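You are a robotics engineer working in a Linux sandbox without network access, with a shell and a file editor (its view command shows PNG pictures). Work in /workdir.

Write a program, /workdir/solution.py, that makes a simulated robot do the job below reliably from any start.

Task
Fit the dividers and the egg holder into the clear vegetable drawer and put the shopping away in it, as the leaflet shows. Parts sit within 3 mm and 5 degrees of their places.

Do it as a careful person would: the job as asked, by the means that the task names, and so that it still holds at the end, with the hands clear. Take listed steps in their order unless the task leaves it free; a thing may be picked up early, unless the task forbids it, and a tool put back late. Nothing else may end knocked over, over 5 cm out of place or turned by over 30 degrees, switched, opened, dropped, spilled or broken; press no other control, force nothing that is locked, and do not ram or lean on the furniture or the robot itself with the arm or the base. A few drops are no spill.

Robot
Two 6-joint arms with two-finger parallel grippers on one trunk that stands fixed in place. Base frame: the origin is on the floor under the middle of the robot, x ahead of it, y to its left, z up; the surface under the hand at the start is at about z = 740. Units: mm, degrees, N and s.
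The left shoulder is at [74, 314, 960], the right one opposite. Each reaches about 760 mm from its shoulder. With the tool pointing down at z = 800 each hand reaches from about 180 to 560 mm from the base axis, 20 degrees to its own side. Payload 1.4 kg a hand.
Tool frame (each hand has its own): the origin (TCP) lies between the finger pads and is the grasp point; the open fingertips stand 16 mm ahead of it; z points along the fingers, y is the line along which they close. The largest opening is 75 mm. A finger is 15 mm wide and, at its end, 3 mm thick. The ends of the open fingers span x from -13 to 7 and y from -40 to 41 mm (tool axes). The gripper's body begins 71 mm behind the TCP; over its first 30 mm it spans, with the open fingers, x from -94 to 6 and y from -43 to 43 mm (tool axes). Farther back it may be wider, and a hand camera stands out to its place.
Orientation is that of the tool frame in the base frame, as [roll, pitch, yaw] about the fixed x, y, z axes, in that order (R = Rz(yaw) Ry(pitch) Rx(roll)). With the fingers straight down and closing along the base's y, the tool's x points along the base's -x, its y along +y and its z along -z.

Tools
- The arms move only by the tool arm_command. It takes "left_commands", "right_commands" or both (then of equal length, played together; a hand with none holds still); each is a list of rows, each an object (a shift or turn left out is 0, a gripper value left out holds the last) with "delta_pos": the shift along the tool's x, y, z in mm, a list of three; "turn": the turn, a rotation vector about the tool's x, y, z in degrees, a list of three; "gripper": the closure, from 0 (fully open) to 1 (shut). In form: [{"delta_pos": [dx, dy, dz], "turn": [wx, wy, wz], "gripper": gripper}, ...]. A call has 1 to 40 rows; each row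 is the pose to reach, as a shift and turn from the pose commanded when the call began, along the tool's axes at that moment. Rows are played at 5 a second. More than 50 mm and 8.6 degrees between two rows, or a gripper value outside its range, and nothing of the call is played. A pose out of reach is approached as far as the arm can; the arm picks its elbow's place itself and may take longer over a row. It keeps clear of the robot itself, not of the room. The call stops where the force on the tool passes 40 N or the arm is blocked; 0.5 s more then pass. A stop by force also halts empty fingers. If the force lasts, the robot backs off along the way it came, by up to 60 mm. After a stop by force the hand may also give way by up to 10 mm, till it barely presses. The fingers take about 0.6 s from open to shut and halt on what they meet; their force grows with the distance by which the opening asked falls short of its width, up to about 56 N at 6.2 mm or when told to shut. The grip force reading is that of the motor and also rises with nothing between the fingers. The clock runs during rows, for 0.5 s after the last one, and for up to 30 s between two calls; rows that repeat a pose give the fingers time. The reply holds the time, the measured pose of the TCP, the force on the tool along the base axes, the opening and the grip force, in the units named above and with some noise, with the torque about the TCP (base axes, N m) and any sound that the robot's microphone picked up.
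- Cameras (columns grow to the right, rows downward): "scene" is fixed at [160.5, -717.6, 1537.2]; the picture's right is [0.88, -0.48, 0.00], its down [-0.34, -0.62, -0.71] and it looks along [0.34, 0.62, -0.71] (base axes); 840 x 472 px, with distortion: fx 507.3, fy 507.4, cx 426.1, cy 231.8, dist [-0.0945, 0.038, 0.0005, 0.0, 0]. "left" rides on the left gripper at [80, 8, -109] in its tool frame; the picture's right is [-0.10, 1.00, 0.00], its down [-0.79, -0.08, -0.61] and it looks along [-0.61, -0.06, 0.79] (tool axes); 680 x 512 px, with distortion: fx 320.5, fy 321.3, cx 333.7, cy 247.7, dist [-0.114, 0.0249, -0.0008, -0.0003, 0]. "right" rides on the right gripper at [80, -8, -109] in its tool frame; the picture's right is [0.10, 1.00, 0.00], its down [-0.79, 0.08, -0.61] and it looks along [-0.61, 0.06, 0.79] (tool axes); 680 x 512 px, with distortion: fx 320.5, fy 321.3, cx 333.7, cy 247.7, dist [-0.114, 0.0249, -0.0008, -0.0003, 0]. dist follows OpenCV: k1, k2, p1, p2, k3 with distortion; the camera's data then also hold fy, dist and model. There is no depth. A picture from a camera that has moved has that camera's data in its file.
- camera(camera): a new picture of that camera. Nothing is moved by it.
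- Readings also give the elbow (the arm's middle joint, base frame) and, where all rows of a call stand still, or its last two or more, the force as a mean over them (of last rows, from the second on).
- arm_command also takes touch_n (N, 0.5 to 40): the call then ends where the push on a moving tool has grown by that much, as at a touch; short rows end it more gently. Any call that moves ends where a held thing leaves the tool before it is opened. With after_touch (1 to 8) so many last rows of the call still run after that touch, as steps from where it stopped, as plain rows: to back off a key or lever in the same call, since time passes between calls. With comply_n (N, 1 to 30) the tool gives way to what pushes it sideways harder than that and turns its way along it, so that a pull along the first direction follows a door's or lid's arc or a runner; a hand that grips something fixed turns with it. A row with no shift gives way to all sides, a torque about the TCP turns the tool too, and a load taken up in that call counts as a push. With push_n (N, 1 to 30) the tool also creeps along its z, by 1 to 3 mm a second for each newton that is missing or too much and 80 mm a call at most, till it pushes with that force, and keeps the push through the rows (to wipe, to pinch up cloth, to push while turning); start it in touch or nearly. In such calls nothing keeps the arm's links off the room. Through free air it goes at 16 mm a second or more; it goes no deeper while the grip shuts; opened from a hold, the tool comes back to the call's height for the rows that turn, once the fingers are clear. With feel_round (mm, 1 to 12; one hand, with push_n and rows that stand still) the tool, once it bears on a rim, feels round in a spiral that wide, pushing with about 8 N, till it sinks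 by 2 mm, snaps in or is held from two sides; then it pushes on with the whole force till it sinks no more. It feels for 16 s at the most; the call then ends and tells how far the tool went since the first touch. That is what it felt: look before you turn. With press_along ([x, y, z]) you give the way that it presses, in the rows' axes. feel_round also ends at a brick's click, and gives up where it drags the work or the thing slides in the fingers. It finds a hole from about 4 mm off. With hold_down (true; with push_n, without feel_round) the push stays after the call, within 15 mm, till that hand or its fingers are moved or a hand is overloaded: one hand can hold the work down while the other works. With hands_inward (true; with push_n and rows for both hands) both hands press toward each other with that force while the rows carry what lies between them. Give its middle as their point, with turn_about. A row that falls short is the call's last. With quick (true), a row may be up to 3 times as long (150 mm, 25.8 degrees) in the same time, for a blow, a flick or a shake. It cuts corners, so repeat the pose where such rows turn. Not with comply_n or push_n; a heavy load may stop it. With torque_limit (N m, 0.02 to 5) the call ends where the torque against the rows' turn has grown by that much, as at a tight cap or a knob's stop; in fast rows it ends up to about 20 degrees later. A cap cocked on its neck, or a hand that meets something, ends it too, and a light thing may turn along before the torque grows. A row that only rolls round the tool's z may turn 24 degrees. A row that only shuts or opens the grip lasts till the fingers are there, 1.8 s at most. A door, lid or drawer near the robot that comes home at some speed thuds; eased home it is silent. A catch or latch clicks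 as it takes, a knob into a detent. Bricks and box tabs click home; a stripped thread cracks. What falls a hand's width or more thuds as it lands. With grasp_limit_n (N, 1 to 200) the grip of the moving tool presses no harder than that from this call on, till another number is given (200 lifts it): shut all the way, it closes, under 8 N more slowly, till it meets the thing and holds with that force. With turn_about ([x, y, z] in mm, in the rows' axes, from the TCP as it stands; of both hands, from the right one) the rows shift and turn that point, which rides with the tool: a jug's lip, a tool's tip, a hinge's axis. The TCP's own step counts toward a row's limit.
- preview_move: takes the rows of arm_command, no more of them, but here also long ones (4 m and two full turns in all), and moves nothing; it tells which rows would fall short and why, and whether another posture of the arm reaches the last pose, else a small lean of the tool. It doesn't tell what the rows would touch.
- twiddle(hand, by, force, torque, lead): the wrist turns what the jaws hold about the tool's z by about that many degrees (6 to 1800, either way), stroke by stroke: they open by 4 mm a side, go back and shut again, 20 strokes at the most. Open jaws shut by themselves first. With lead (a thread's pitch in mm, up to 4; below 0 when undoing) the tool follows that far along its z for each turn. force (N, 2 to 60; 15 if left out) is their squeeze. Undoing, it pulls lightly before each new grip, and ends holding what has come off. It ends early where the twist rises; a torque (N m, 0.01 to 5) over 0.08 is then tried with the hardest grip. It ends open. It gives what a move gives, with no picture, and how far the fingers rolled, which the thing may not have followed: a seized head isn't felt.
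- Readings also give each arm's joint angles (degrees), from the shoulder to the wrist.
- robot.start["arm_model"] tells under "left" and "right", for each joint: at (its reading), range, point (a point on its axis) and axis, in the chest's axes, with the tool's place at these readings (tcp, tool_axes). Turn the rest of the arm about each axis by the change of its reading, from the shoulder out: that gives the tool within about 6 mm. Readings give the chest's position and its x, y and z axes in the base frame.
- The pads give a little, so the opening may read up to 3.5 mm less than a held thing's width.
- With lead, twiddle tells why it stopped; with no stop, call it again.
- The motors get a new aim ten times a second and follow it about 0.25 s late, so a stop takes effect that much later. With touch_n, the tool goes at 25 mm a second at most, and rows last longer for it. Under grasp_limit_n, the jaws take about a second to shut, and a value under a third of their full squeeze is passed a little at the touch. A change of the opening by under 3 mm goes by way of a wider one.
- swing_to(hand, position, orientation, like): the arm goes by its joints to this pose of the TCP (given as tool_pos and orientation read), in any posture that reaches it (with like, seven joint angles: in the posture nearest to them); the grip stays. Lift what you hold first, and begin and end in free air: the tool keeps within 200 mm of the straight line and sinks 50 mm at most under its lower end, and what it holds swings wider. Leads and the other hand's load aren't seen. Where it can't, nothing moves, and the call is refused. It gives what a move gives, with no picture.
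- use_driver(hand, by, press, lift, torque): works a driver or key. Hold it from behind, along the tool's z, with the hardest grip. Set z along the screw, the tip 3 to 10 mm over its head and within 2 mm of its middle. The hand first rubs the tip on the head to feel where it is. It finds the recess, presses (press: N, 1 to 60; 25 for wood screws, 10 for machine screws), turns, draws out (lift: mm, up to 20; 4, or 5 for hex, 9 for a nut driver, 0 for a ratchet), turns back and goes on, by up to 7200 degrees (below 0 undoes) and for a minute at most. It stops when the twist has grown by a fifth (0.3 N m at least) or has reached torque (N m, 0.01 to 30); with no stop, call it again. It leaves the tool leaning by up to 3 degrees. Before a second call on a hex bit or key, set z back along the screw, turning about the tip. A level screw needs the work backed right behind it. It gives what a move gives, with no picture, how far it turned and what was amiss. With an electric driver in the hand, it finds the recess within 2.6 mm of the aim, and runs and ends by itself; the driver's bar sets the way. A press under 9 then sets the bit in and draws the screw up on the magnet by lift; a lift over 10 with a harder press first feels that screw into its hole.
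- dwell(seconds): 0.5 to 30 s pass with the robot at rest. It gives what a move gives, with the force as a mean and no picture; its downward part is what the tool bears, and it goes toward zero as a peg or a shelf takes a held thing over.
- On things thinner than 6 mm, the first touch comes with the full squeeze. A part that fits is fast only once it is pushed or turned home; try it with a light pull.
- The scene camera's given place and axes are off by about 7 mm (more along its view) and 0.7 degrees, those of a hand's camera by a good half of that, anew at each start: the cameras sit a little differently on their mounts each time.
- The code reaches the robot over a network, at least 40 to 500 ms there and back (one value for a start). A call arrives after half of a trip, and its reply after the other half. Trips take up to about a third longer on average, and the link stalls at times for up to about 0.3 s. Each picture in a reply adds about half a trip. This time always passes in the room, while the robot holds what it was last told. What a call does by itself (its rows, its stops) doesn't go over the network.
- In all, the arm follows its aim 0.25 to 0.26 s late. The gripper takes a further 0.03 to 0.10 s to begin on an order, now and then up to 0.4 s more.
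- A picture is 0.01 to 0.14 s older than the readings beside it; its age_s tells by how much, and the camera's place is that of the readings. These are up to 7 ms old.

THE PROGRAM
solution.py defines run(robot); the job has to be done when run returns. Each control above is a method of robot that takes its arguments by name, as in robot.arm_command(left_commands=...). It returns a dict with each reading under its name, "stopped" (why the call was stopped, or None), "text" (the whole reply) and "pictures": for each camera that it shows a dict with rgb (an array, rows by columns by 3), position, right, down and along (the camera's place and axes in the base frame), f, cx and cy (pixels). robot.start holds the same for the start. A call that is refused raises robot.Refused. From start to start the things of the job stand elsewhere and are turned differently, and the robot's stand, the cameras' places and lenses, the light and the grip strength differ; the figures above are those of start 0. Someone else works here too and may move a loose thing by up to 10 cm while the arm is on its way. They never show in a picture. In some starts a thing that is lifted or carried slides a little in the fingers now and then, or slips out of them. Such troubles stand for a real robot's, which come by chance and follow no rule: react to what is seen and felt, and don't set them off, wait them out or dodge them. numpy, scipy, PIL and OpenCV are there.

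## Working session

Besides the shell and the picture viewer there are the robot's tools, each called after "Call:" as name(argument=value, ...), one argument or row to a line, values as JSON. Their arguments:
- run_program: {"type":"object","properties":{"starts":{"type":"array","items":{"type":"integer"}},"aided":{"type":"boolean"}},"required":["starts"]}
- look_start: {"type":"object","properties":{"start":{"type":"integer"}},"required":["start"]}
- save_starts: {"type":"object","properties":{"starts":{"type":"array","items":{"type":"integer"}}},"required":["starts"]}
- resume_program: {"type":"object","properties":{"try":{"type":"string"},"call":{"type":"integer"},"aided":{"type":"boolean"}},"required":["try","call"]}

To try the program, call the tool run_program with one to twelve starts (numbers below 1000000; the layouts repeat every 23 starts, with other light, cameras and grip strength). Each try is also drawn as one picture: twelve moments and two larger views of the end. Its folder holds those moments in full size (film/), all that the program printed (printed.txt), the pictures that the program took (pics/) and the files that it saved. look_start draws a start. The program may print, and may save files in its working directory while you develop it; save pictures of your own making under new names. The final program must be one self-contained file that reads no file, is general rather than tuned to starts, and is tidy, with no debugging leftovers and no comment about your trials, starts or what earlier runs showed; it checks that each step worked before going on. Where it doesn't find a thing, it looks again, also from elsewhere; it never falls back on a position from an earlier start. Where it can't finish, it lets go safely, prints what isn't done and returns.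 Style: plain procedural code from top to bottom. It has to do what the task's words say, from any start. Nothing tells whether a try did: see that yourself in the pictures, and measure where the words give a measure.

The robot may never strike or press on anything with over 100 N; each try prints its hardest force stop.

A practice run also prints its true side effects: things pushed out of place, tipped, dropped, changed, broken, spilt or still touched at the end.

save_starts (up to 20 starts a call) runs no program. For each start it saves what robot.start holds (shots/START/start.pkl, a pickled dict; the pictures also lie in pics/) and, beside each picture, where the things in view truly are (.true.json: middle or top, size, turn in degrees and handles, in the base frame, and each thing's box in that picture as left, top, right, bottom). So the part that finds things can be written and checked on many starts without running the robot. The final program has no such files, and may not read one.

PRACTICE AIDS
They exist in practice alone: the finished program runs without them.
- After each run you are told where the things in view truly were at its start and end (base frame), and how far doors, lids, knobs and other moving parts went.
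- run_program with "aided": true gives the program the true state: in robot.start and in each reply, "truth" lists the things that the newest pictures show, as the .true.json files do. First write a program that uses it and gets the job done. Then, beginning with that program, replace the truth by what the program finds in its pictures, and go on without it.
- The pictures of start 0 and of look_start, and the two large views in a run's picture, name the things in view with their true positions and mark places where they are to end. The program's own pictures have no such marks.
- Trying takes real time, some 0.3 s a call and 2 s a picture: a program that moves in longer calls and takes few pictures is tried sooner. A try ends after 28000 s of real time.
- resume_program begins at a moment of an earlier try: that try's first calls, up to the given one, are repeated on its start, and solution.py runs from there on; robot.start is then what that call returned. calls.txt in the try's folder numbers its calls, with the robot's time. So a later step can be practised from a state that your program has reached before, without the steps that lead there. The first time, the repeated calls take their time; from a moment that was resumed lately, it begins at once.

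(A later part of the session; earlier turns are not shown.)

```bash
cd /workdir; ls -la . dev runs; cat dev/base0.py
```

```text
.:
total 44
drwxr-xr-x  8 agent agent 4096 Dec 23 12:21 .
drwxr-xr-x 22 root  root  4096 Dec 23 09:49 ..
drwxr-xr-x  2 agent agent 4096 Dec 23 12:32 dev
drwxr-xr-x  2 agent agent 4096 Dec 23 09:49 pics
drwxr-xr-x 12 agent agent 4096 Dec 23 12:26 runs
drwxr-xr-x 25 agent agent 4096 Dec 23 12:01 shots
-rw-r--r--  1 agent agent 5297 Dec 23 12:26 solution.py
drwxr-xr-x  3 agent agent 4096 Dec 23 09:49 start0
drwxr-xr-x  2 agent agent 4096 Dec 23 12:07 view

dev:
total 55756
drwxr-xr-x 2 agent agent     4096 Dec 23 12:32 .
drwxr-xr-x 8 agent agent     4096 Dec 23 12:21 ..
-rw-r--r-- 1 agent agent     3600 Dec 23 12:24 base0.py
-rw-r--r-- 1 agent agent     1162 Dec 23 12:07 cam.py
-rw-r--r-- 1 agent agent 56899792 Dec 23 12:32 close0.pkl
-rw-r--r-- 1 agent agent     6222 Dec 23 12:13 fit0.py
-rw-r--r-- 1 agent agent      774 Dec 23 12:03 kin.py
-rw-r--r-- 1 agent agent     2562 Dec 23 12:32 meas0.py
-rw-r--r-- 1 agent agent      503 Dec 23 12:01 mont.py
-rw-r--r-- 1 agent agent     1258 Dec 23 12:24 plot.py
-rw-r--r-- 1 agent agent    43910 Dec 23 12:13 poses0.pkl
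-rw-r--r-- 1 agent agent    43909 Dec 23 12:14 poses3.pkl
-rw-r--r-- 1 agent agent    43910 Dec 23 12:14 poses7.pkl
-rw-r--r-- 1 agent agent     1431 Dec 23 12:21 rectgrip.py
-rw-r--r-- 1 agent agent     2686 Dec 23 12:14 reg.py
-rw-r--r-- 1 agent agent      779 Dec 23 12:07 show.py
-rw-r--r-- 1 agent agent      786 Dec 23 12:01 truth.py

runs:
total 48
drwxr-xr-x 12 agent agent 4096 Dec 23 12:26 .
drwxr-xr-x  8 agent agent 4096 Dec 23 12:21 ..
drwxr-xr-x  3 agent agent 4096 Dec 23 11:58 002_start1
drwxr-xr-x  4 agent agent 4096 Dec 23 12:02 004_start0
drwxr-xr-x  4 agent agent 4096 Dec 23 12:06 005_start0
drwxr-xr-x  4 agent agent 4096 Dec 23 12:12 006_start0
drwxr-xr-x  4 agent agent 4096 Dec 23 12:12 006_start3
drwxr-xr-x  4 agent agent 4096 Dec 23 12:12 006_start7
drwxr-xr-x  4 agent agent 4096 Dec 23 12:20 007_start0
drwxr-xr-x  4 agent agent 4096 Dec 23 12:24 008_start3
drwxr-xr-x  4 agent agent 4096 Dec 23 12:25 009_start3
drwxr-xr-x  4 agent agent 4096 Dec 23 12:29 010_start3
import numpy as np, cv2, pickle
from scipy.spatial.transform import Rotation as Rot
np.set_printoptions(suppress=True,precision=1,linewidth=200)
def rpy(a): return Rot.from_euler('xyz',a,degrees=True).as_matrix()
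DOWN=np.diag([-1.,1,-1])
def Rz(a): return rpy([0,0,a])
def Ry(a): return rpy([0,a,0])
def Rx(a): return rpy([a,0,0])
SIDE={'left':1,'right':-1}
LO=np.array([-148,-88,2,-88,2,-118.]);HI=np.array([173,118,175,88,178,118.])
def fk(h,q):
    s=SIDE[h]
    R=Rz(-s*q[0]); p=np.array([60,300.*s,960])+R@[20,0,0]
    R=R@Ry(q[1]); p=p+R@[0,0,264]
    R=R@Ry(q[2]-90); p=p+R@[245,0,60]
    R=R@Ry(q[3]-90); p=p+R@[0,0,-74]
    R=R@Rx(s*(q[4]-90))@Rz(s*q[5]); p=p+R@[-44,0,-166.3]
    return p,R@DOWN
def ik(h,p,T):
    s=SIDE[h]; R=T@DOWN
    w=np.array(p,float)-R@[-44,0,-166.3]-[60,300*s,960]
    a=np.degrees(np.arctan2(w[1],w[0]))
    pit,b,c=Rot.from_matrix(Rz(-a)@R).as_euler('YXZ',degrees=True)
    v=Rz(-a)@w-Ry(pit)@[0,0,-74]-[20,0,0]
    L1,L2=264,np.hypot(245,60); d=np.hypot(v[0],v[2])
    if d>L1+L2-0.5: return None
    e=np.degrees(np.arccos((d*d-L1*L1-L2*L2)/(2*L1*L2)))
    q2=np.degrees(np.arctan2(v[0],v[2])-np.arctan2(L2*np.sin(np.radians(e)),L1+L2*np.cos(np.radians(e))))
    q3=e+np.degrees(np.arctan2(60,245))
    q=np.array([-s*a,q2,q3,pit-q2-q3+180,90+s*b,s*c])
    if (q<LO).any() or (q>HI).any(): return None
    return q
def ori(az,tilt,roll=0): return Rz(az)@Ry(-tilt)@Rz(roll)@DOWN
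CMD={}
LAST={}
LOG=[]
def init(robot):
    LAST.update(robot.start)
    for h in ('left','right'):
        CMD[h]=(np.array(robot.start[h+'_tool_pos']),rpy(robot.start[h+'_orientation']))
def meas(h): return np.array(LAST[h+'_tool_pos']),rpy(LAST[h+'_orientation'])
def joints(h): return np.array(LAST[h+'_joint angles'])[[0,1,3,4,5,6]]
def report(h,r):
    m=meas(h); p,R=CMD[h]
    q=ik(h,p,R)
    print(h,'cmd',p,'err',(m[0]-p),Rot.from_matrix(m[1]@R.T).as_rotvec(degrees=True),'dq',None if q is None else joints(h)-q,'F',r[h+'_ft_force'],r['stopped'],'t',r['time_s'],[(k,r[k]) for k in r if 'reach' in k])
def go(robot,h,p,R,grip=None,step=40,hold=1,**kw):
    p0,R0=CMD[h]; p=np.array(p,float)
    d=R0.T@(p-p0); w=Rot.from_matrix(R0.T@R).as_rotvec(degrees=True)
    n=int(max(1,np.ceil(np.linalg.norm(d)/step),np.ceil(np.linalg.norm(w)/8)))
    rows=[dict(delta_pos=(d*k/n).tolist(),turn=(w*k/n).tolist()) for k in range(1,n+1)]
    rows+=[dict(rows[-1]) for _ in range(hold)]
    if grip is not None:
        for r in rows: r['gripper']=grip
    r=robot.arm_command(**{h+'_commands':rows},**kw)
    LAST.update(r); CMD[h]=(p,R)
    report(h,r)
    return r
def swing(robot,h,p,R):
    if ik(h,p,R) is None:
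        print('no ik',h,p); return None
    try: r=robot.swing_to(hand=h,position=list(map(float,p)),orientation=Rot.from_matrix(R).as_euler('xyz',degrees=True).tolist())
    except robot.Refused as e:
        print('refused',p,e); return None
    LAST.update(r); CMD[h]=(np.array(p,float),R); report(h,r); return r
def snap(robot,h):
    r=robot.camera(camera=h)
    LOG.append(dict(cam=h,pic=r['pictures'][h],truth=r.get('truth'),state={k:v for k,v in LAST.items() if k not in('pictures','truth','text','arm_model')},cmd=dict(CMD)))
    return r['pictures'][h]
def save(): pickle.dump(LOG,open('log.pkl','wb'))
def path(robot,h,poses,grip=None,**kw):
    p0,R0=CMD[h]
    rows=[dict(delta_pos=(R0.T@(p-p0)).tolist(),turn=Rot.from_matrix(R0.T@R).as_rotvec(degrees=True).tolist()) for p,R in poses]
    if grip is not None:
        for r in rows: r['gripper']=grip
    r=robot.arm_command(**{h+'_commands':rows},**kw)
    LAST.update(r); CMD[h]=poses[-1]
    return r
```

```bash
cd /workdir; cat dev/cam.py dev/truth.py dev/fit0.py dev/reg.py dev/show.py
```

```text
import numpy as np,cv2
def K(p): return np.array([[p['f'],0,p['cx']],[0,p['fy'],p['cy']],[0,0,1]])
def Rc(p):
    R=np.array([p['right'],p['down'],p['along']]).T
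    u,_,v=np.linalg.svd(R); return u@v
def proj_cam(p,X):
    x=X[...,0]/X[...,2];y=X[...,1]/X[...,2];k1,k2,p1,p2,k3=p['dist'];r=x*x+y*y;d=1+r*(k1+r*(k2+r*k3))
    return np.stack([p['f']*(x*d+2*p1*x*y+p2*(r+2*x*x))+p['cx'],p['fy']*(y*d+p1*(r+2*y*y)+2*p2*x*y)+p['cy']],-1)
def proj(p,X,R=None,t=None):
    R=Rc(p) if R is None else R; t=p['position'] if t is None else t
    return proj_cam(p,(np.asarray(X,float)-t)@R)
def rays(p,uv):
    n=cv2.undistortPointsIter(np.asarray(uv,float).reshape(-1,1,2),K(p),np.array(p['dist']),None,None,(3,30,1e-9)).reshape(-1,2)
    return np.c_[n,np.ones(len(n))]
def ortho(p,x0,x1,y0,y1,z,s=1,R=None,t=None):
    X,Y=np.meshgrid(np.arange(x1,x0,-s),np.arange(y1,y0,-s),indexing='ij')
    R=Rc(p) if R is None else R; t=p['position'] if t is None else t
    C=(np.stack([X,Y,X*0+z],-1)-t)@R
    uv=proj_cam(p,C).astype(np.float32); uv[(C[...,2]<1)|(np.hypot(C[...,0],C[...,1])>1.8*C[...,2])]=-9
    return cv2.remap(p['rgb'],uv[...,0],uv[...,1],cv2.INTER_LINEAR)
import json,pickle,numpy as np
def truth(i):
    T=[]
    for c in ('scene','left','right'):
        for t in json.load(open(f'/workdir/shots/{i}/pics/000_{c}.true.json'))['things']:
            if not any(u['name']==t['name'] and u['centre']==t['centre'] for u in T): T.append(t)
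    return T
if __name__=='__main__':
  for i in range(23):
    s=pickle.load(open(f'shots/{i}/start.pkl','rb'))
    print(i,'cam',s['pictures']['scene']['position'],s['pictures']['scene']['f'],s['pictures']['scene']['rgb'].shape,'L',s['left_tool_pos'],'R',s['right_tool_pos'],s['chest position'])
    T=truth(i)
    for n in sorted(set(t['name'] for t in T)):
        print('    ',n,' | '.join('%d,%d,%d y%d'%(*t['centre'],t['yaw']) for t in T if t['name']==n),[t['size'] for t in T if t['name']==n][0])
import sys; sys.path.insert(0,'/workdir/dev')
from cam import *; from base0 import *; import pickle
from truth import truth
from scipy.ndimage import map_coordinates
def revolve(prof,n=32):
    a=np.arange(n)*2*np.pi/n
    return np.array([[r*np.cos(t),r*np.sin(t),z] for r,z in prof for t in a])
def boxv(s,c=(0,0,0)): return np.array([[x,y,z] for x in(-.5,.5) for y in(-.5,.5) for z in(-.5,.5)])*s+c
t=np.linspace(0.05,np.pi-0.05,17)
EGG=revolve([(21.5*np.sin(a)*(1+0.1*np.cos(a)),-27.5*np.cos(a)) for a in t])
MAND=revolve([(26.2*np.sin(a)**.85,-20*np.sign(np.cos(a))*abs(np.cos(a))**.85) for a in t])
def shape(t):
    n=t['name']
    if n=='brown egg': return EGG
    if n=='mandarin': return MAND
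    if n=='vegetable drawer': return boxv([380,240,85],[0,6,0.5])
    if n=='long divider': return boxv([370,4,70])
    if 'divider' in n: return boxv(t['size'])
    if n=='egg holder': return boxv([106,142,22],[0,0,-14])
def world(T): return [(t['name'],shape(t)@Rz(t['yaw']).T+t['centre']) for t in T if shape(t) is not None]
def contour(p,R,c,V,step=7):
    C=(V-c)@R
    if C[:,2].min()<20: 
        if len(V)>8: return None
    d=V.mean(0)-c; d/=np.linalg.norm(d); u=np.cross(d,[0.3,.2,1]);u/=np.linalg.norm(u);B=np.array([u,np.cross(d,u),d]).T
    Q=(V-c)@B
    if Q[:,2].min()<5: return None
    h=cv2.convexHull((Q[:,:2]/Q[:,2:]*1000).astype(np.float32),returnPoints=False).ravel()
    P=V[h]; N=np.roll(P,-1,0); L=np.linalg.norm(N-P,axis=1); cum=np.r_[0,np.cumsum(L)]
    s=np.arange(1,cum[-1],step if len(V)==8 else 5); k=np.searchsorted(cum,s)-1
    X=P[k]+(N-P)[k]*((s-cum[k])/L[k])[:,None]; Tn=(N-P)[k]/L[k,None]
    return X,Tn,B,(Q[:,:2]/Q[:,2:]*1000)[h].astype(np.float32)
def samples(p,R,c,W,mask):
    cs=[contour(p,R,c,V) for _,V in W]; out=[]
    for i,ct in enumerate(cs):
        if ct is None: continue
        X,Tn=ct[:2]; ok=np.ones(len(X),bool)
        for j,o in enumerate(cs):
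            if j==i or o is None: continue
            Q=(X-c)@o[2]; q=Q[:,:2]/np.maximum(Q[:,2:],1e-3)*1000
            e=np.roll(o[3],-1,0)-o[3]; e/=np.linalg.norm(e,axis=1,keepdims=True)+1e-9
            cr=e[None,:,0]*(q[:,None,1]-o[3][None,:,1])-e[None,:,1]*(q[:,None,0]-o[3][None,:,0])
            ins=(cr>-8).all(1)|(cr<8).all(1)
            ok&=~(ins&(np.linalg.norm(W[j][1].mean(0)-c)<np.linalg.norm(W[i][1].mean(0)-c)))
        C=(X-c)@R; ok&=np.hypot(C[:,0],C[:,1])<1.7*C[:,2]
        out.append((X[ok],Tn[ok],np.full(ok.sum(),i)))
    X,Tn,I=map(np.concatenate,zip(*out))
    uv=proj(p,X,R,c); H,Wd=mask.shape
    ok=(uv[:,0]>3)&(uv[:,1]>3)&(uv[:,0]<Wd-4)&(uv[:,1]<H-4)
    ok[ok]=~mask[uv[ok,1].astype(int),uv[ok,0].astype(int)]
    X,Tn,I,uv=X[ok],Tn[ok],I[ok],uv[ok]
    d=proj(p,X+Tn*.5,R,c)-uv; d/=np.linalg.norm(d,axis=1,keepdims=True)
    return X,uv,np.c_[d[:,1],-d[:,0]],I
def feat(p):
    l=np.log(cv2.GaussianBlur(p['rgb'].astype(np.float32),(0,0),0.8)+8)
    return np.stack([l.mean(2)*.6,(l[...,0]-l[...,2])*1.2,(l[...,1]-l[...,0]/2-l[...,2]/2)*2],-1)
def search(F,uv,n,rad):
    s=np.arange(-rad-1,rad+1.01,.5); t=np.c_[-n[:,1],n[:,0]]; pr=0
    for o in(-2,0,2):
        P=(uv[:,None]+o*t[:,None]+s[None,:,None]*n[:,None]).astype(np.float32)
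        pr=pr+cv2.remap(F,P[...,0],P[...,1],cv2.INTER_LINEAR,borderMode=1)/3
    g=np.linalg.norm(pr[:,4:]-pr[:,:-4],axis=2); s=s[2:-2]
    k=np.argmax(g*np.exp(-.5*(s/rad)**2),1); k=np.clip(k,1,len(s)-2); i=np.arange(len(k))
    a,b,c=g[i,k-1],g[i,k],g[i,k+1]
    return s[k]+.5*np.clip((a-c)/(2*(a-2*b+c)-1e-9),-1,1),b
def fitpose(p,W,mask,R,c,rads=(12,8,6,4,3,3,2,2)):
    F=feat(p)
    for rad in rads:
        X,uv,n,I=samples(p,R,c,W,mask); off,g=search(F,uv,n,rad)
        J=np.zeros((len(X),6))
        for k in range(6):
            d=np.zeros(6);d[k]=.01
            J[:,k]=((proj(p,X,Rot.from_rotvec(d[3:],degrees=True).as_matrix()@R,c+d[:3])-uv)*n).sum(1)/.01
        d=np.zeros(6)
        for it in range(5):
            r=off-J@d; w=(g>.04)/(1+(r/(rad/4))**2)
            d=np.linalg.solve(J.T@(J*w[:,None])+np.diag([.05]*3+[1]*3),J.T@(w*off))
        R=Rot.from_rotvec(d[3:],degrees=True).as_matrix()@R; c=c+d[:3]
    r=off-J@d
    return R,c,((abs(r)<1)&(g>.04)).mean(),len(r),J.T@(J*w[:,None]),(uv+n*off[:,None],r)
def coarse(p,W,mask,R,c,piv):
    F=feat(p); F=cv2.GaussianBlur(F,(0,0),1.5)
    gx=cv2.Sobel(F,-1,1,0)/8; gy=cv2.Sobel(F,-1,0,1)/8
    G=np.stack([np.minimum(np.linalg.norm(gx*np.cos(a)+gy*np.sin(a),axis=2),.04) for a in np.arange(8)*np.pi/8])
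    G=np.stack([cv2.GaussianBlur(np.maximum(G[k]-G[(k+4)%8],0)*~mask,(0,0),2.5) for k in range(8)])
    X,uv,n,I=samples(p,R,c,W,mask&False); b=np.round(np.arctan2(n[:,1],n[:,0])/(np.pi/8)).astype(int)%8
    best=[]
    g=np.arange(-8,8.1,1.)
    ws=np.array([[x,y,z] for x in g for y in g for z in g]); ws=ws[np.linalg.norm(ws,axis=1)<9]
    Rs=Rot.from_rotvec(ws,degrees=True).as_matrix()
    sc=[]
    for M in Rs:
        u=proj(p,X,M@R,piv+M@(c-piv)).round().astype(int)
        sc.append(G[b,u[:,1].clip(0,511),u[:,0].clip(0,679)].sum())
    M=Rs[np.argmax(sc)]
    return M@R,piv+M@(c-piv)
if __name__=='__main__':
  for st in (0,3,7):
    L=pickle.load(open(f'runs/006_start{st}/log.pkl','rb')); W=world(truth(st)); out=[]
    for h in SIDE:
        E=[e for e in L if e['cam']==h]
        A=np.array([cv2.GaussianBlur(e['pic']['rgb'].astype(np.float32),(0,0),1) for e in E]); ch=A[...,0]-A[...,2]
        mask=(np.sort(A.max(3),0)[-2]<105)&(ch.max(0)<22)
        mask=cv2.dilate(cv2.morphologyEx(mask.astype(np.uint8),cv2.MORPH_OPEN,np.ones((3,3))),np.ones((9,9)))>0
        for e in E:
            p=e['pic']; tp=np.array(e['state'][h+'_tool_pos']); TR=rpy(e['state'][h+'_orientation'])
            R,c=coarse(p,W,mask,Rc(p),p['position'],tp)
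            R,c,q,n,H,_=fitpose(p,W,mask,R,c)
            M=R@Rc(p).T; dt=c+M@(tp-p['position'])-tp; w=Rot.from_matrix(M).as_rotvec(degrees=True)
            qq=np.array(e['state'][h+'_joint angles'])[[0,1,3,4,5,6]]
            out.append(dict(h=h,R=R,c=c,q=qq,H=H,good=q,n=n,R0=Rc(p),c0=p['position'],tp=tp,TR=TR,cmd=e['cmd'][h],i=[id(x) for x in L].index(id(e))))
            if st==0: print(h[0],qq.round(),'dt',dt,'w',w,'wtool',TR.T@w,round(q,2),n)
    pickle.dump(out,open(f'/workdir/dev/poses{st}.pkl','wb'))
import sys; sys.path.insert(0,'/workdir/dev')
from base0 import *
from scipy.optimize import least_squares
np.set_printoptions(precision=2)
def chain(h,q):
    s=SIDE[h]; P=[];A=[]
    p=np.array([60,300.*s,960]);P.append(p);A.append(np.array([0,0,-s]))
    R=Rz(-s*q[0]); p=p+R@[20,0,0];P.append(p);A.append(R[:,1])
    R=R@Ry(q[1]); p=p+R@[0,0,264];P.append(p);A.append(R[:,1])
    R=R@Ry(q[2]-90); p=p+R@[245,0,60];P.append(p);A.append(R[:,1])
    R=R@Ry(q[3]-90); p=p+R@[0,0,-74];P.append(p);A.append(s*R[:,0])
    R=R@Rx(s*(q[4]-90));P.append(p);A.append(s*R[:,2])
    R=R@Rz(s*q[5]); t=p+R@[-44,0,-166.3]
    return np.array(P),np.array(A),t,R
def torque(h,q):
    P,A,t,R=chain(h,q)
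    M=[(1,1.2,(P[1]+P[2])/2),(2,1.0,(P[2]+P[3])/2),(3,.45,(P[3]+P[4])/2),(4,.4,P[4]+R@[0,0,-10]),(5,.6,P[4]+R@[0,0,-70])]
    return np.array([sum(np.cross(c-P[j],[0,0,-9.81e-3*m])@A[j] for k,m,c in M if k>=j) for j in range(6)])
def model(e,x,use):
    h=e['h'];q=ik(h,e['tp'],e['TR']);tq=torque(h,q)
    lag=ik(h,*e['cmd'])-q
    dq=x['off']+x['sag']*tq+x['bl']*np.tanh(tq/.1)+x['lag']*np.tanh(lag/.2)+x['gain']*(q-[25,20,90,55,90,0])/57
    p,R=fk(h,q+dq); p0,R0=fk(h,q)
    ct=R0.T@(e['c0']-p0)+x['mt']; Rt=Rot.from_rotvec(x['mr'],degrees=True).as_matrix()@R0.T@e['R0']
    B=Rot.from_rotvec(x['br'],degrees=True).as_matrix(); b=np.array([60,300*SIDE[h],960])
    return B@R@Rt,B@(p+R@ct-b)+b+x['bt']
SZ=dict(off=(6,3),sag=(6,.5),bl=(6,.5),lag=(6,.3),gain=(6,.5),mt=(3,4),mr=(3,.5),bt=(3,3),br=(3,.5))
for use in (['off','mt','mr'],['off','mt','mr','sag'],['off','mt','mr','sag','bt'],['off','mt','mr','sag','bt','bl'],['off','mt','mr','sag','bt','lag'],['off','mt','mr','sag','bt','gain']):
  print(use)
  for st in(0,3,7):
    D=pickle.load(open(f'/workdir/dev/poses{st}.pkl','rb'))
    for h in SIDE:
        E=[e for e in D if e['h']==h and e['good']>.68]
        def un(v):
            x={k:np.zeros(n) for k,(n,s) in SZ.items()};i=0
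            for k in use: n,s=SZ[k];x[k]=v[i:i+n]*s;i+=n
            return x
        def err(v):
            x=un(v);o=[]
            for e in E:
                R,c=model(e,x,use); o.append(np.r_[e['c']-c,Rot.from_matrix(e['R']@R.T).as_rotvec(degrees=True)])
            return np.array(o)
        Ws=[np.linalg.cholesky(np.linalg.inv(np.linalg.inv(e['H']/12)+np.diag([.3]*3+[.05]*3)**2)).T for e in E]
        f=lambda v:np.r_[np.concatenate([W@r for W,r in zip(Ws,err(v))]),v]
        r=least_squares(f,np.zeros(sum(SZ[k][0] for k in use)),loss='soft_l1',max_nfev=12)
        x=un(r.x); print(' ',st,h[0],len(E),'cost %.0f'%r.cost,'mad',np.median(abs(err(r.x)),0)*1.48,*( [(k,x[k].round(2).tolist()) for k in use] if len(use)==5 else [x[use[-1]]]))
import sys,pickle,cv2,numpy as np
L=pickle.load(open(sys.argv[1]+'/log.pkl','rb'))
idx=[int(a) for a in sys.argv[2].split(',')]
sc=float(sys.argv[3]) if len(sys.argv)>3 else 1
cols=int(sys.argv[4]) if len(sys.argv)>4 else 2
ims=[]
for i in idx:
    im=L[i]['pic']['rgb'][:,:,::-1]
    if L[i]['cam']!='scene': im=im[::-1,::-1]
    else: im=cv2.copyMakeBorder(cv2.resize(im,(680,382)),0,130,0,0,0)
    im=cv2.resize(np.ascontiguousarray(im),None,fx=sc,fy=sc,interpolation=cv2.INTER_CUBIC if sc>1 else cv2.INTER_AREA)
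    im=(255*(im/255.)**0.75).astype(np.uint8)
    cv2.putText(im,str(i),(5,25),0,0.8,(0,255,255),2); ims.append(im)
while len(ims)%cols: ims.append(ims[0]*0)
cv2.imwrite('/workdir/view/a.png',np.vstack([np.hstack(ims[k:k+cols]) for k in range(0,len(ims),cols)]))
```

View /workdir/start0/pics/000_scene.png

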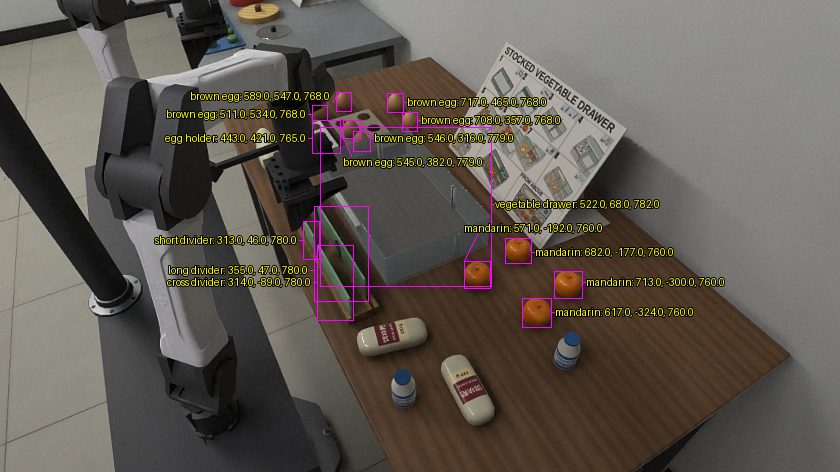

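```bash
cd /workdir; python3 -c "
import pickle
for r in ('007_start0','005_start0'):
    L=pickle.load(open(f'runs/{r}/log.pkl','rb'))
    for i,e in enumerate(L):
        h=e['cam']
        print(r,i,h,e['state'].get(h+'_tool_pos'),e['state'].get(h+'_orientation'),e['state'].get(h+'_grip_width'))
print(L[0]['pic'].keys(), L[0]['truth'])
"; python3 dev/show.py runs/006_start3 0,2,5,24,27,30 0.9 3
```

```text
007_start0 0 right [399.4, -99.8, 951.0] [-180.0, 0.6, -179.9] 75.0
007_start0 1 right [400.0, -100.4, 950.8] [-179.8, 0.4, 179.9] 50.0
007_start0 2 right [400.3, -100.6, 950.8] [-180.0, 0.3, 179.8] 26.0
007_start0 3 right [400.1, -100.3, 950.9] [179.9, 0.3, 179.8] 0.0
007_start0 4 left [398.4, 31.6, 1019.9] [-179.6, 64.6, 90.8] 75.0
007_start0 5 left [398.5, 31.6, 1019.9] [-179.6, 64.6, 90.8] 75.0
007_start0 6 left [398.5, 31.5, 1020.0] [-179.6, 64.6, 90.7] 75.0
007_start0 7 left [398.5, 31.4, 1020.1] [-179.7, 64.6, 90.7] 75.0
007_start0 8 left [398.7, 31.5, 1020.1] [-179.7, 64.6, 90.7] 75.0
007_start0 9 right [602.7, -5.2, 845.4] [179.6, 36.7, -155.3] 75.0
007_start0 10 right [584.6, 1.0, 891.5] [-179.0, 40.9, -169.0] 75.0
007_start0 11 right [576.7, -114.5, 882.8] [-179.5, 22.6, -179.8] 75.0
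007_start0 12 right [546.9, -88.7, 909.6] [-179.5, 32.5, 140.6] 75.0
007_start0 13 right [403.5, 18.5, 873.6] [-179.8, 6.9, -90.4] 75.0
007_start0 14 right [361.1, 0.6, 878.0] [179.7, 7.5, -149.6] 75.0
007_start0 15 right [347.6, -131.9, 868.1] [-179.5, 16.8, -120.1] 75.0
007_start0 16 right [350.7, -230.0, 862.5] [179.9, 12.0, -179.7] 75.0
007_start0 17 right [340.8, -268.8, 857.1] [-180.0, 26.8, -109.9] 75.0
007_start0 18 right [551.8, -412.1, 845.5] [179.9, 32.4, -179.8] 75.0
007_start0 19 right [596.9, -305.8, 834.6] [179.7, 37.2, 160.3] 75.0
007_start0 20 left [574.1, 246.8, 871.3] [179.7, 16.4, -130.7] 75.0
007_start0 21 left [580.0, 247.1, 881.6] [179.7, 19.5, -179.7] 75.0
007_start0 22 left [522.1, -13.7, 929.8] [-179.8, 36.9, 110.3] 75.0
007_start0 23 left [403.8, 117.3, 877.8] [179.9, 7.4, 90.2] 75.0
007_start0 24 left [373.2, 100.5, 875.3] [-179.7, 2.2, 179.8] 75.0
007_start0 25 left [445.8, 414.9, 856.7] [179.7, 12.4, -179.9] 75.0
007_start0 26 left [444.3, 398.8, 844.9] [-179.6, 31.8, -109.8] 75.0
007_start0 27 left [429.8, 429.0, 846.9] [179.7, 26.8, 120.0] 75.0
007_start0 28 left [565.4, 525.4, 838.9] [-179.9, 42.1, -150.0] 75.0
007_start0 29 left [536.1, 370.2, 867.0] [-180.0, 27.6, -180.0] 75.0
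007_start0 30 left [316.5, 391.6, 905.7] [-179.8, 1.6, -179.9] 75.0
007_start0 31 left [309.6, 348.3, 896.7] [179.8, 21.8, -110.1] 75.0
005_start0 0 right [596.8, -80.1, 1050.5] [-180.0, 49.7, -160.1] 75.0
005_start0 1 right [658.8, -21.3, 1041.7] [-179.7, 69.5, -164.6] 75.0
005_start0 2 right [649.6, 18.1, 1023.8] [179.7, 70.2, -160.8] 75.0
005_start0 3 right [659.6, 3.3, 1006.8] [-180.0, 60.9, -164.2] 75.0
005_start0 4 right [660.9, -38.6, 955.1] [-179.7, 59.6, -165.0] 75.0
005_start0 5 right [639.4, 61.7, 968.8] [179.5, 60.8, -165.0] 75.0
005_start0 6 right [522.0, -39.5, 938.0] [180.0, 25.1, -160.1] 75.0
005_start0 7 right [520.7, -59.0, 895.1] [-180.0, 20.3, -160.3] 75.0
005_start0 8 right [421.2, -63.0, 923.8] [-179.3, -0.7, -179.9] 75.0
005_start0 9 right [420.7, -60.9, 927.7] [179.8, -0.3, -90.5] 75.0
005_start0 10 right [403.7, -350.6, 949.4] [-179.5, 0.4, -179.1] 75.0
005_start0 11 right [497.7, -352.5, 950.8] [-179.5, 19.6, -180.0] 75.0
005_start0 12 scene None None None
005_start0 13 left [637.3, 147.8, 1042.6] [179.0, 70.1, 163.7] 75.0
005_start0 14 left [638.9, 131.7, 968.6] [-179.7, 59.7, 165.1] 75.0
005_start0 15 left [520.2, 152.0, 940.7] [179.9, 20.1, 160.3] 75.0
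005_start0 16 left [422.0, 150.0, 928.1] [-179.8, 0.1, 179.7] 75.0
005_start0 17 left [421.1, 151.1, 928.0] [-179.9, -0.1, 90.3] 75.0
005_start0 18 left [421.1, 421.3, 930.7] [179.6, 0.4, 179.7] 75.0
005_start0 19 left [421.0, 420.0, 859.3] [179.7, 9.6, -180.0] 75.0
005_start0 20 left [498.4, 421.7, 950.3] [179.6, 20.1, 179.9] 75.0
005_start0 21 scene None None None
dict_keys(['position', 'right', 'down', 'along', 'f', 'cx', 'cy', 'fy', 'dist', 'model', 'age_s', 'rgb']) [{'name': 'vegetable drawer', 'centre': [522.0, 68.0, 782.0], 'size': [380.0, 252.0, 85.0], 'yaw': -90.0, 'tilt': 0, 'foot_top_z': [740.0, 825.0]}, {'name': 'long divider', 'centre': [355.0, 47.0, 780.0], 'size': [370.0, 16.0, 70.0], 'yaw': -89.0, 'tilt': 0, 'foot_top_z': [745.0, 815.0]}, {'name': 'cross divider', 'centre': [311.0, 181.0, 780.0], 'size': [153.0, 4.0, 70.0], 'yaw': -89.0, 'tilt': 0, 'foot_top_z': [745.0, 815.0]}, {'name': 'cross divider', 'centre': [314.0, -89.0, 780.0], 'size': [153.0, 4.0, 70.0], 'yaw': -89.0, 'tilt': 0, 'foot_top_z': [745.0, 815.0]}, {'name': 'short divider', 'centre': [313.0, 46.0, 780.0], 'size': [69.0, 4.0, 70.0], 'yaw': -89.0, 'tilt': 0, 'foot_top_z': [745.0, 815.0]}, {'name': 'egg holder', 'centre': [443.0, 421.0, 765.0], 'size': [106.0, 142.0, 50.0], 'yaw': 0.0, 'tilt': 0, 'foot_top_z': [740.0, 790.0]}, {'name': 'brown egg', 'centre': [546.0, 316.0, 779.0], 'size': [43.0, 43.0, 55.0], 'yaw': -90.0, 'tilt': 0, 'foot_top_z': [751.0, 806.0]}, {'name': 'brown egg', 'centre': [545.0, 382.0, 779.0], 'size': [43.0, 43.0, 55.0], 'yaw': -90.0, 'tilt': 0, 'foot_top_z': [751.0, 806.0]}, {'name': 'brown egg', 'centre': [589.0, 547.0, 768.0], 'size': [43.0, 43.0, 55.0], 'yaw': 158.0, 'tilt': 0, 'foot_top_z': [740.0, 795.0]}, {'name': 'brown egg', 'centre': [708.0, 357.0, 768.0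], 'size': [43.0, 43.0, 55.0], 'yaw': 96.0, 'tilt': 0, 'foot_top_z': [740.0, 795.0]}, {'name': 'brown egg', 'centre': [717.0, 465.0, 768.0], 'size': [43.0, 43.0, 55.0], 'yaw': -116.0, 'tilt': 0, 'foot_top_z': [740.0, 795.0]}, {'name': 'brown egg', 'centre': [511.0, 534.0, 768.0], 'size': [43.0, 43.0, 55.0], 'yaw': -73.0, 'tilt': 0, 'foot_top_z': [740.0, 795.0]}, {'name': 'mandarin', 'centre': [682.0, -177.0, 760.0], 'size': [53.0, 52.0, 40.0], 'yaw': -107.0, 'tilt': 0, 'foot_top_z': [740.0, 780.0]}, {'name': 'mandarin', 'centre': [713.0, -300.0, 760.0], 'size': [53.0, 52.0, 40.0], 'yaw': -121.0, 'tilt': 0, 'foot_top_z': [740.0, 780.0]}, {'name': 'mandarin', 'centre': [571.0, -192.0, 760.0], 'size': [53.0, 52.0, 40.0], 'yaw': 54.0, 'tilt': 0, 'foot_top_z': [740.0, 780.0]}, {'name': 'mandarin', 'centre': [617.0, -324.0, 760.0], 'size': [53.0, 52.0, 40.0], 'yaw': 144.0, 'tilt': 0, 'foot_top_z': [740.0, 780.0]}]
```

View /workdir/view/a.png

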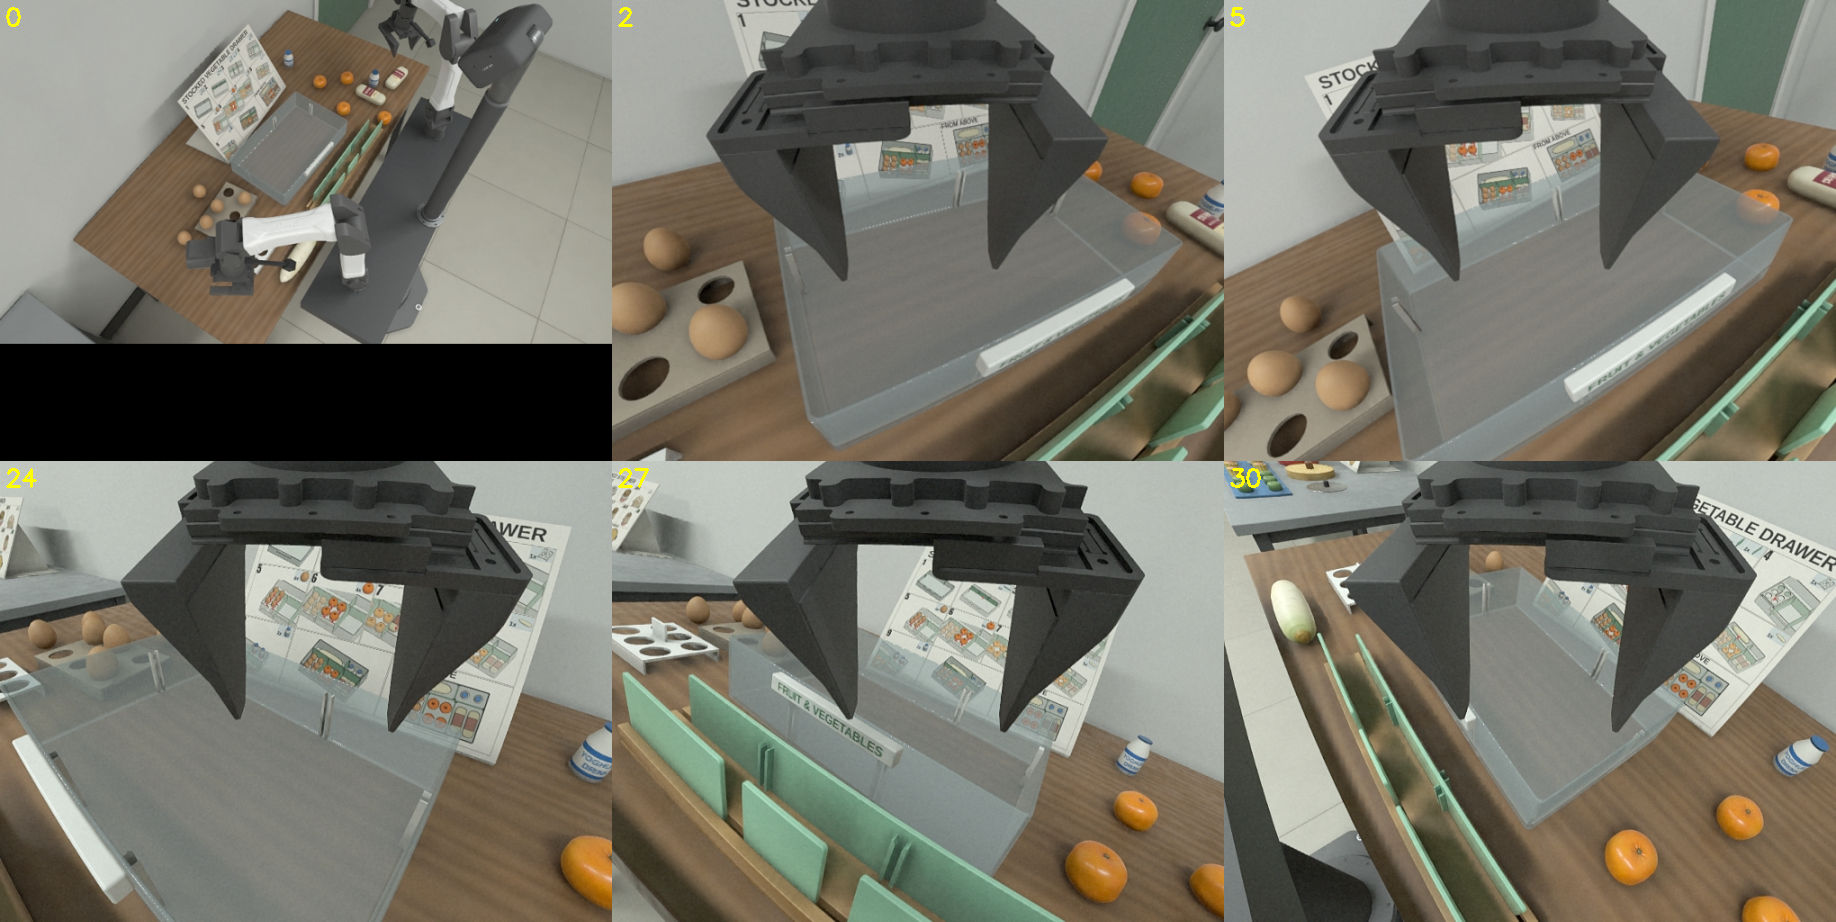

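```bash
cd /workdir; ls view; python3 dev/show.py runs/007_start0 9,11,13,17,19,25,27,28,31 0.9 3
```

```text
a.png
b.png
scene_a.png
scene_b.png
scene_c.png
scene_d.png
```

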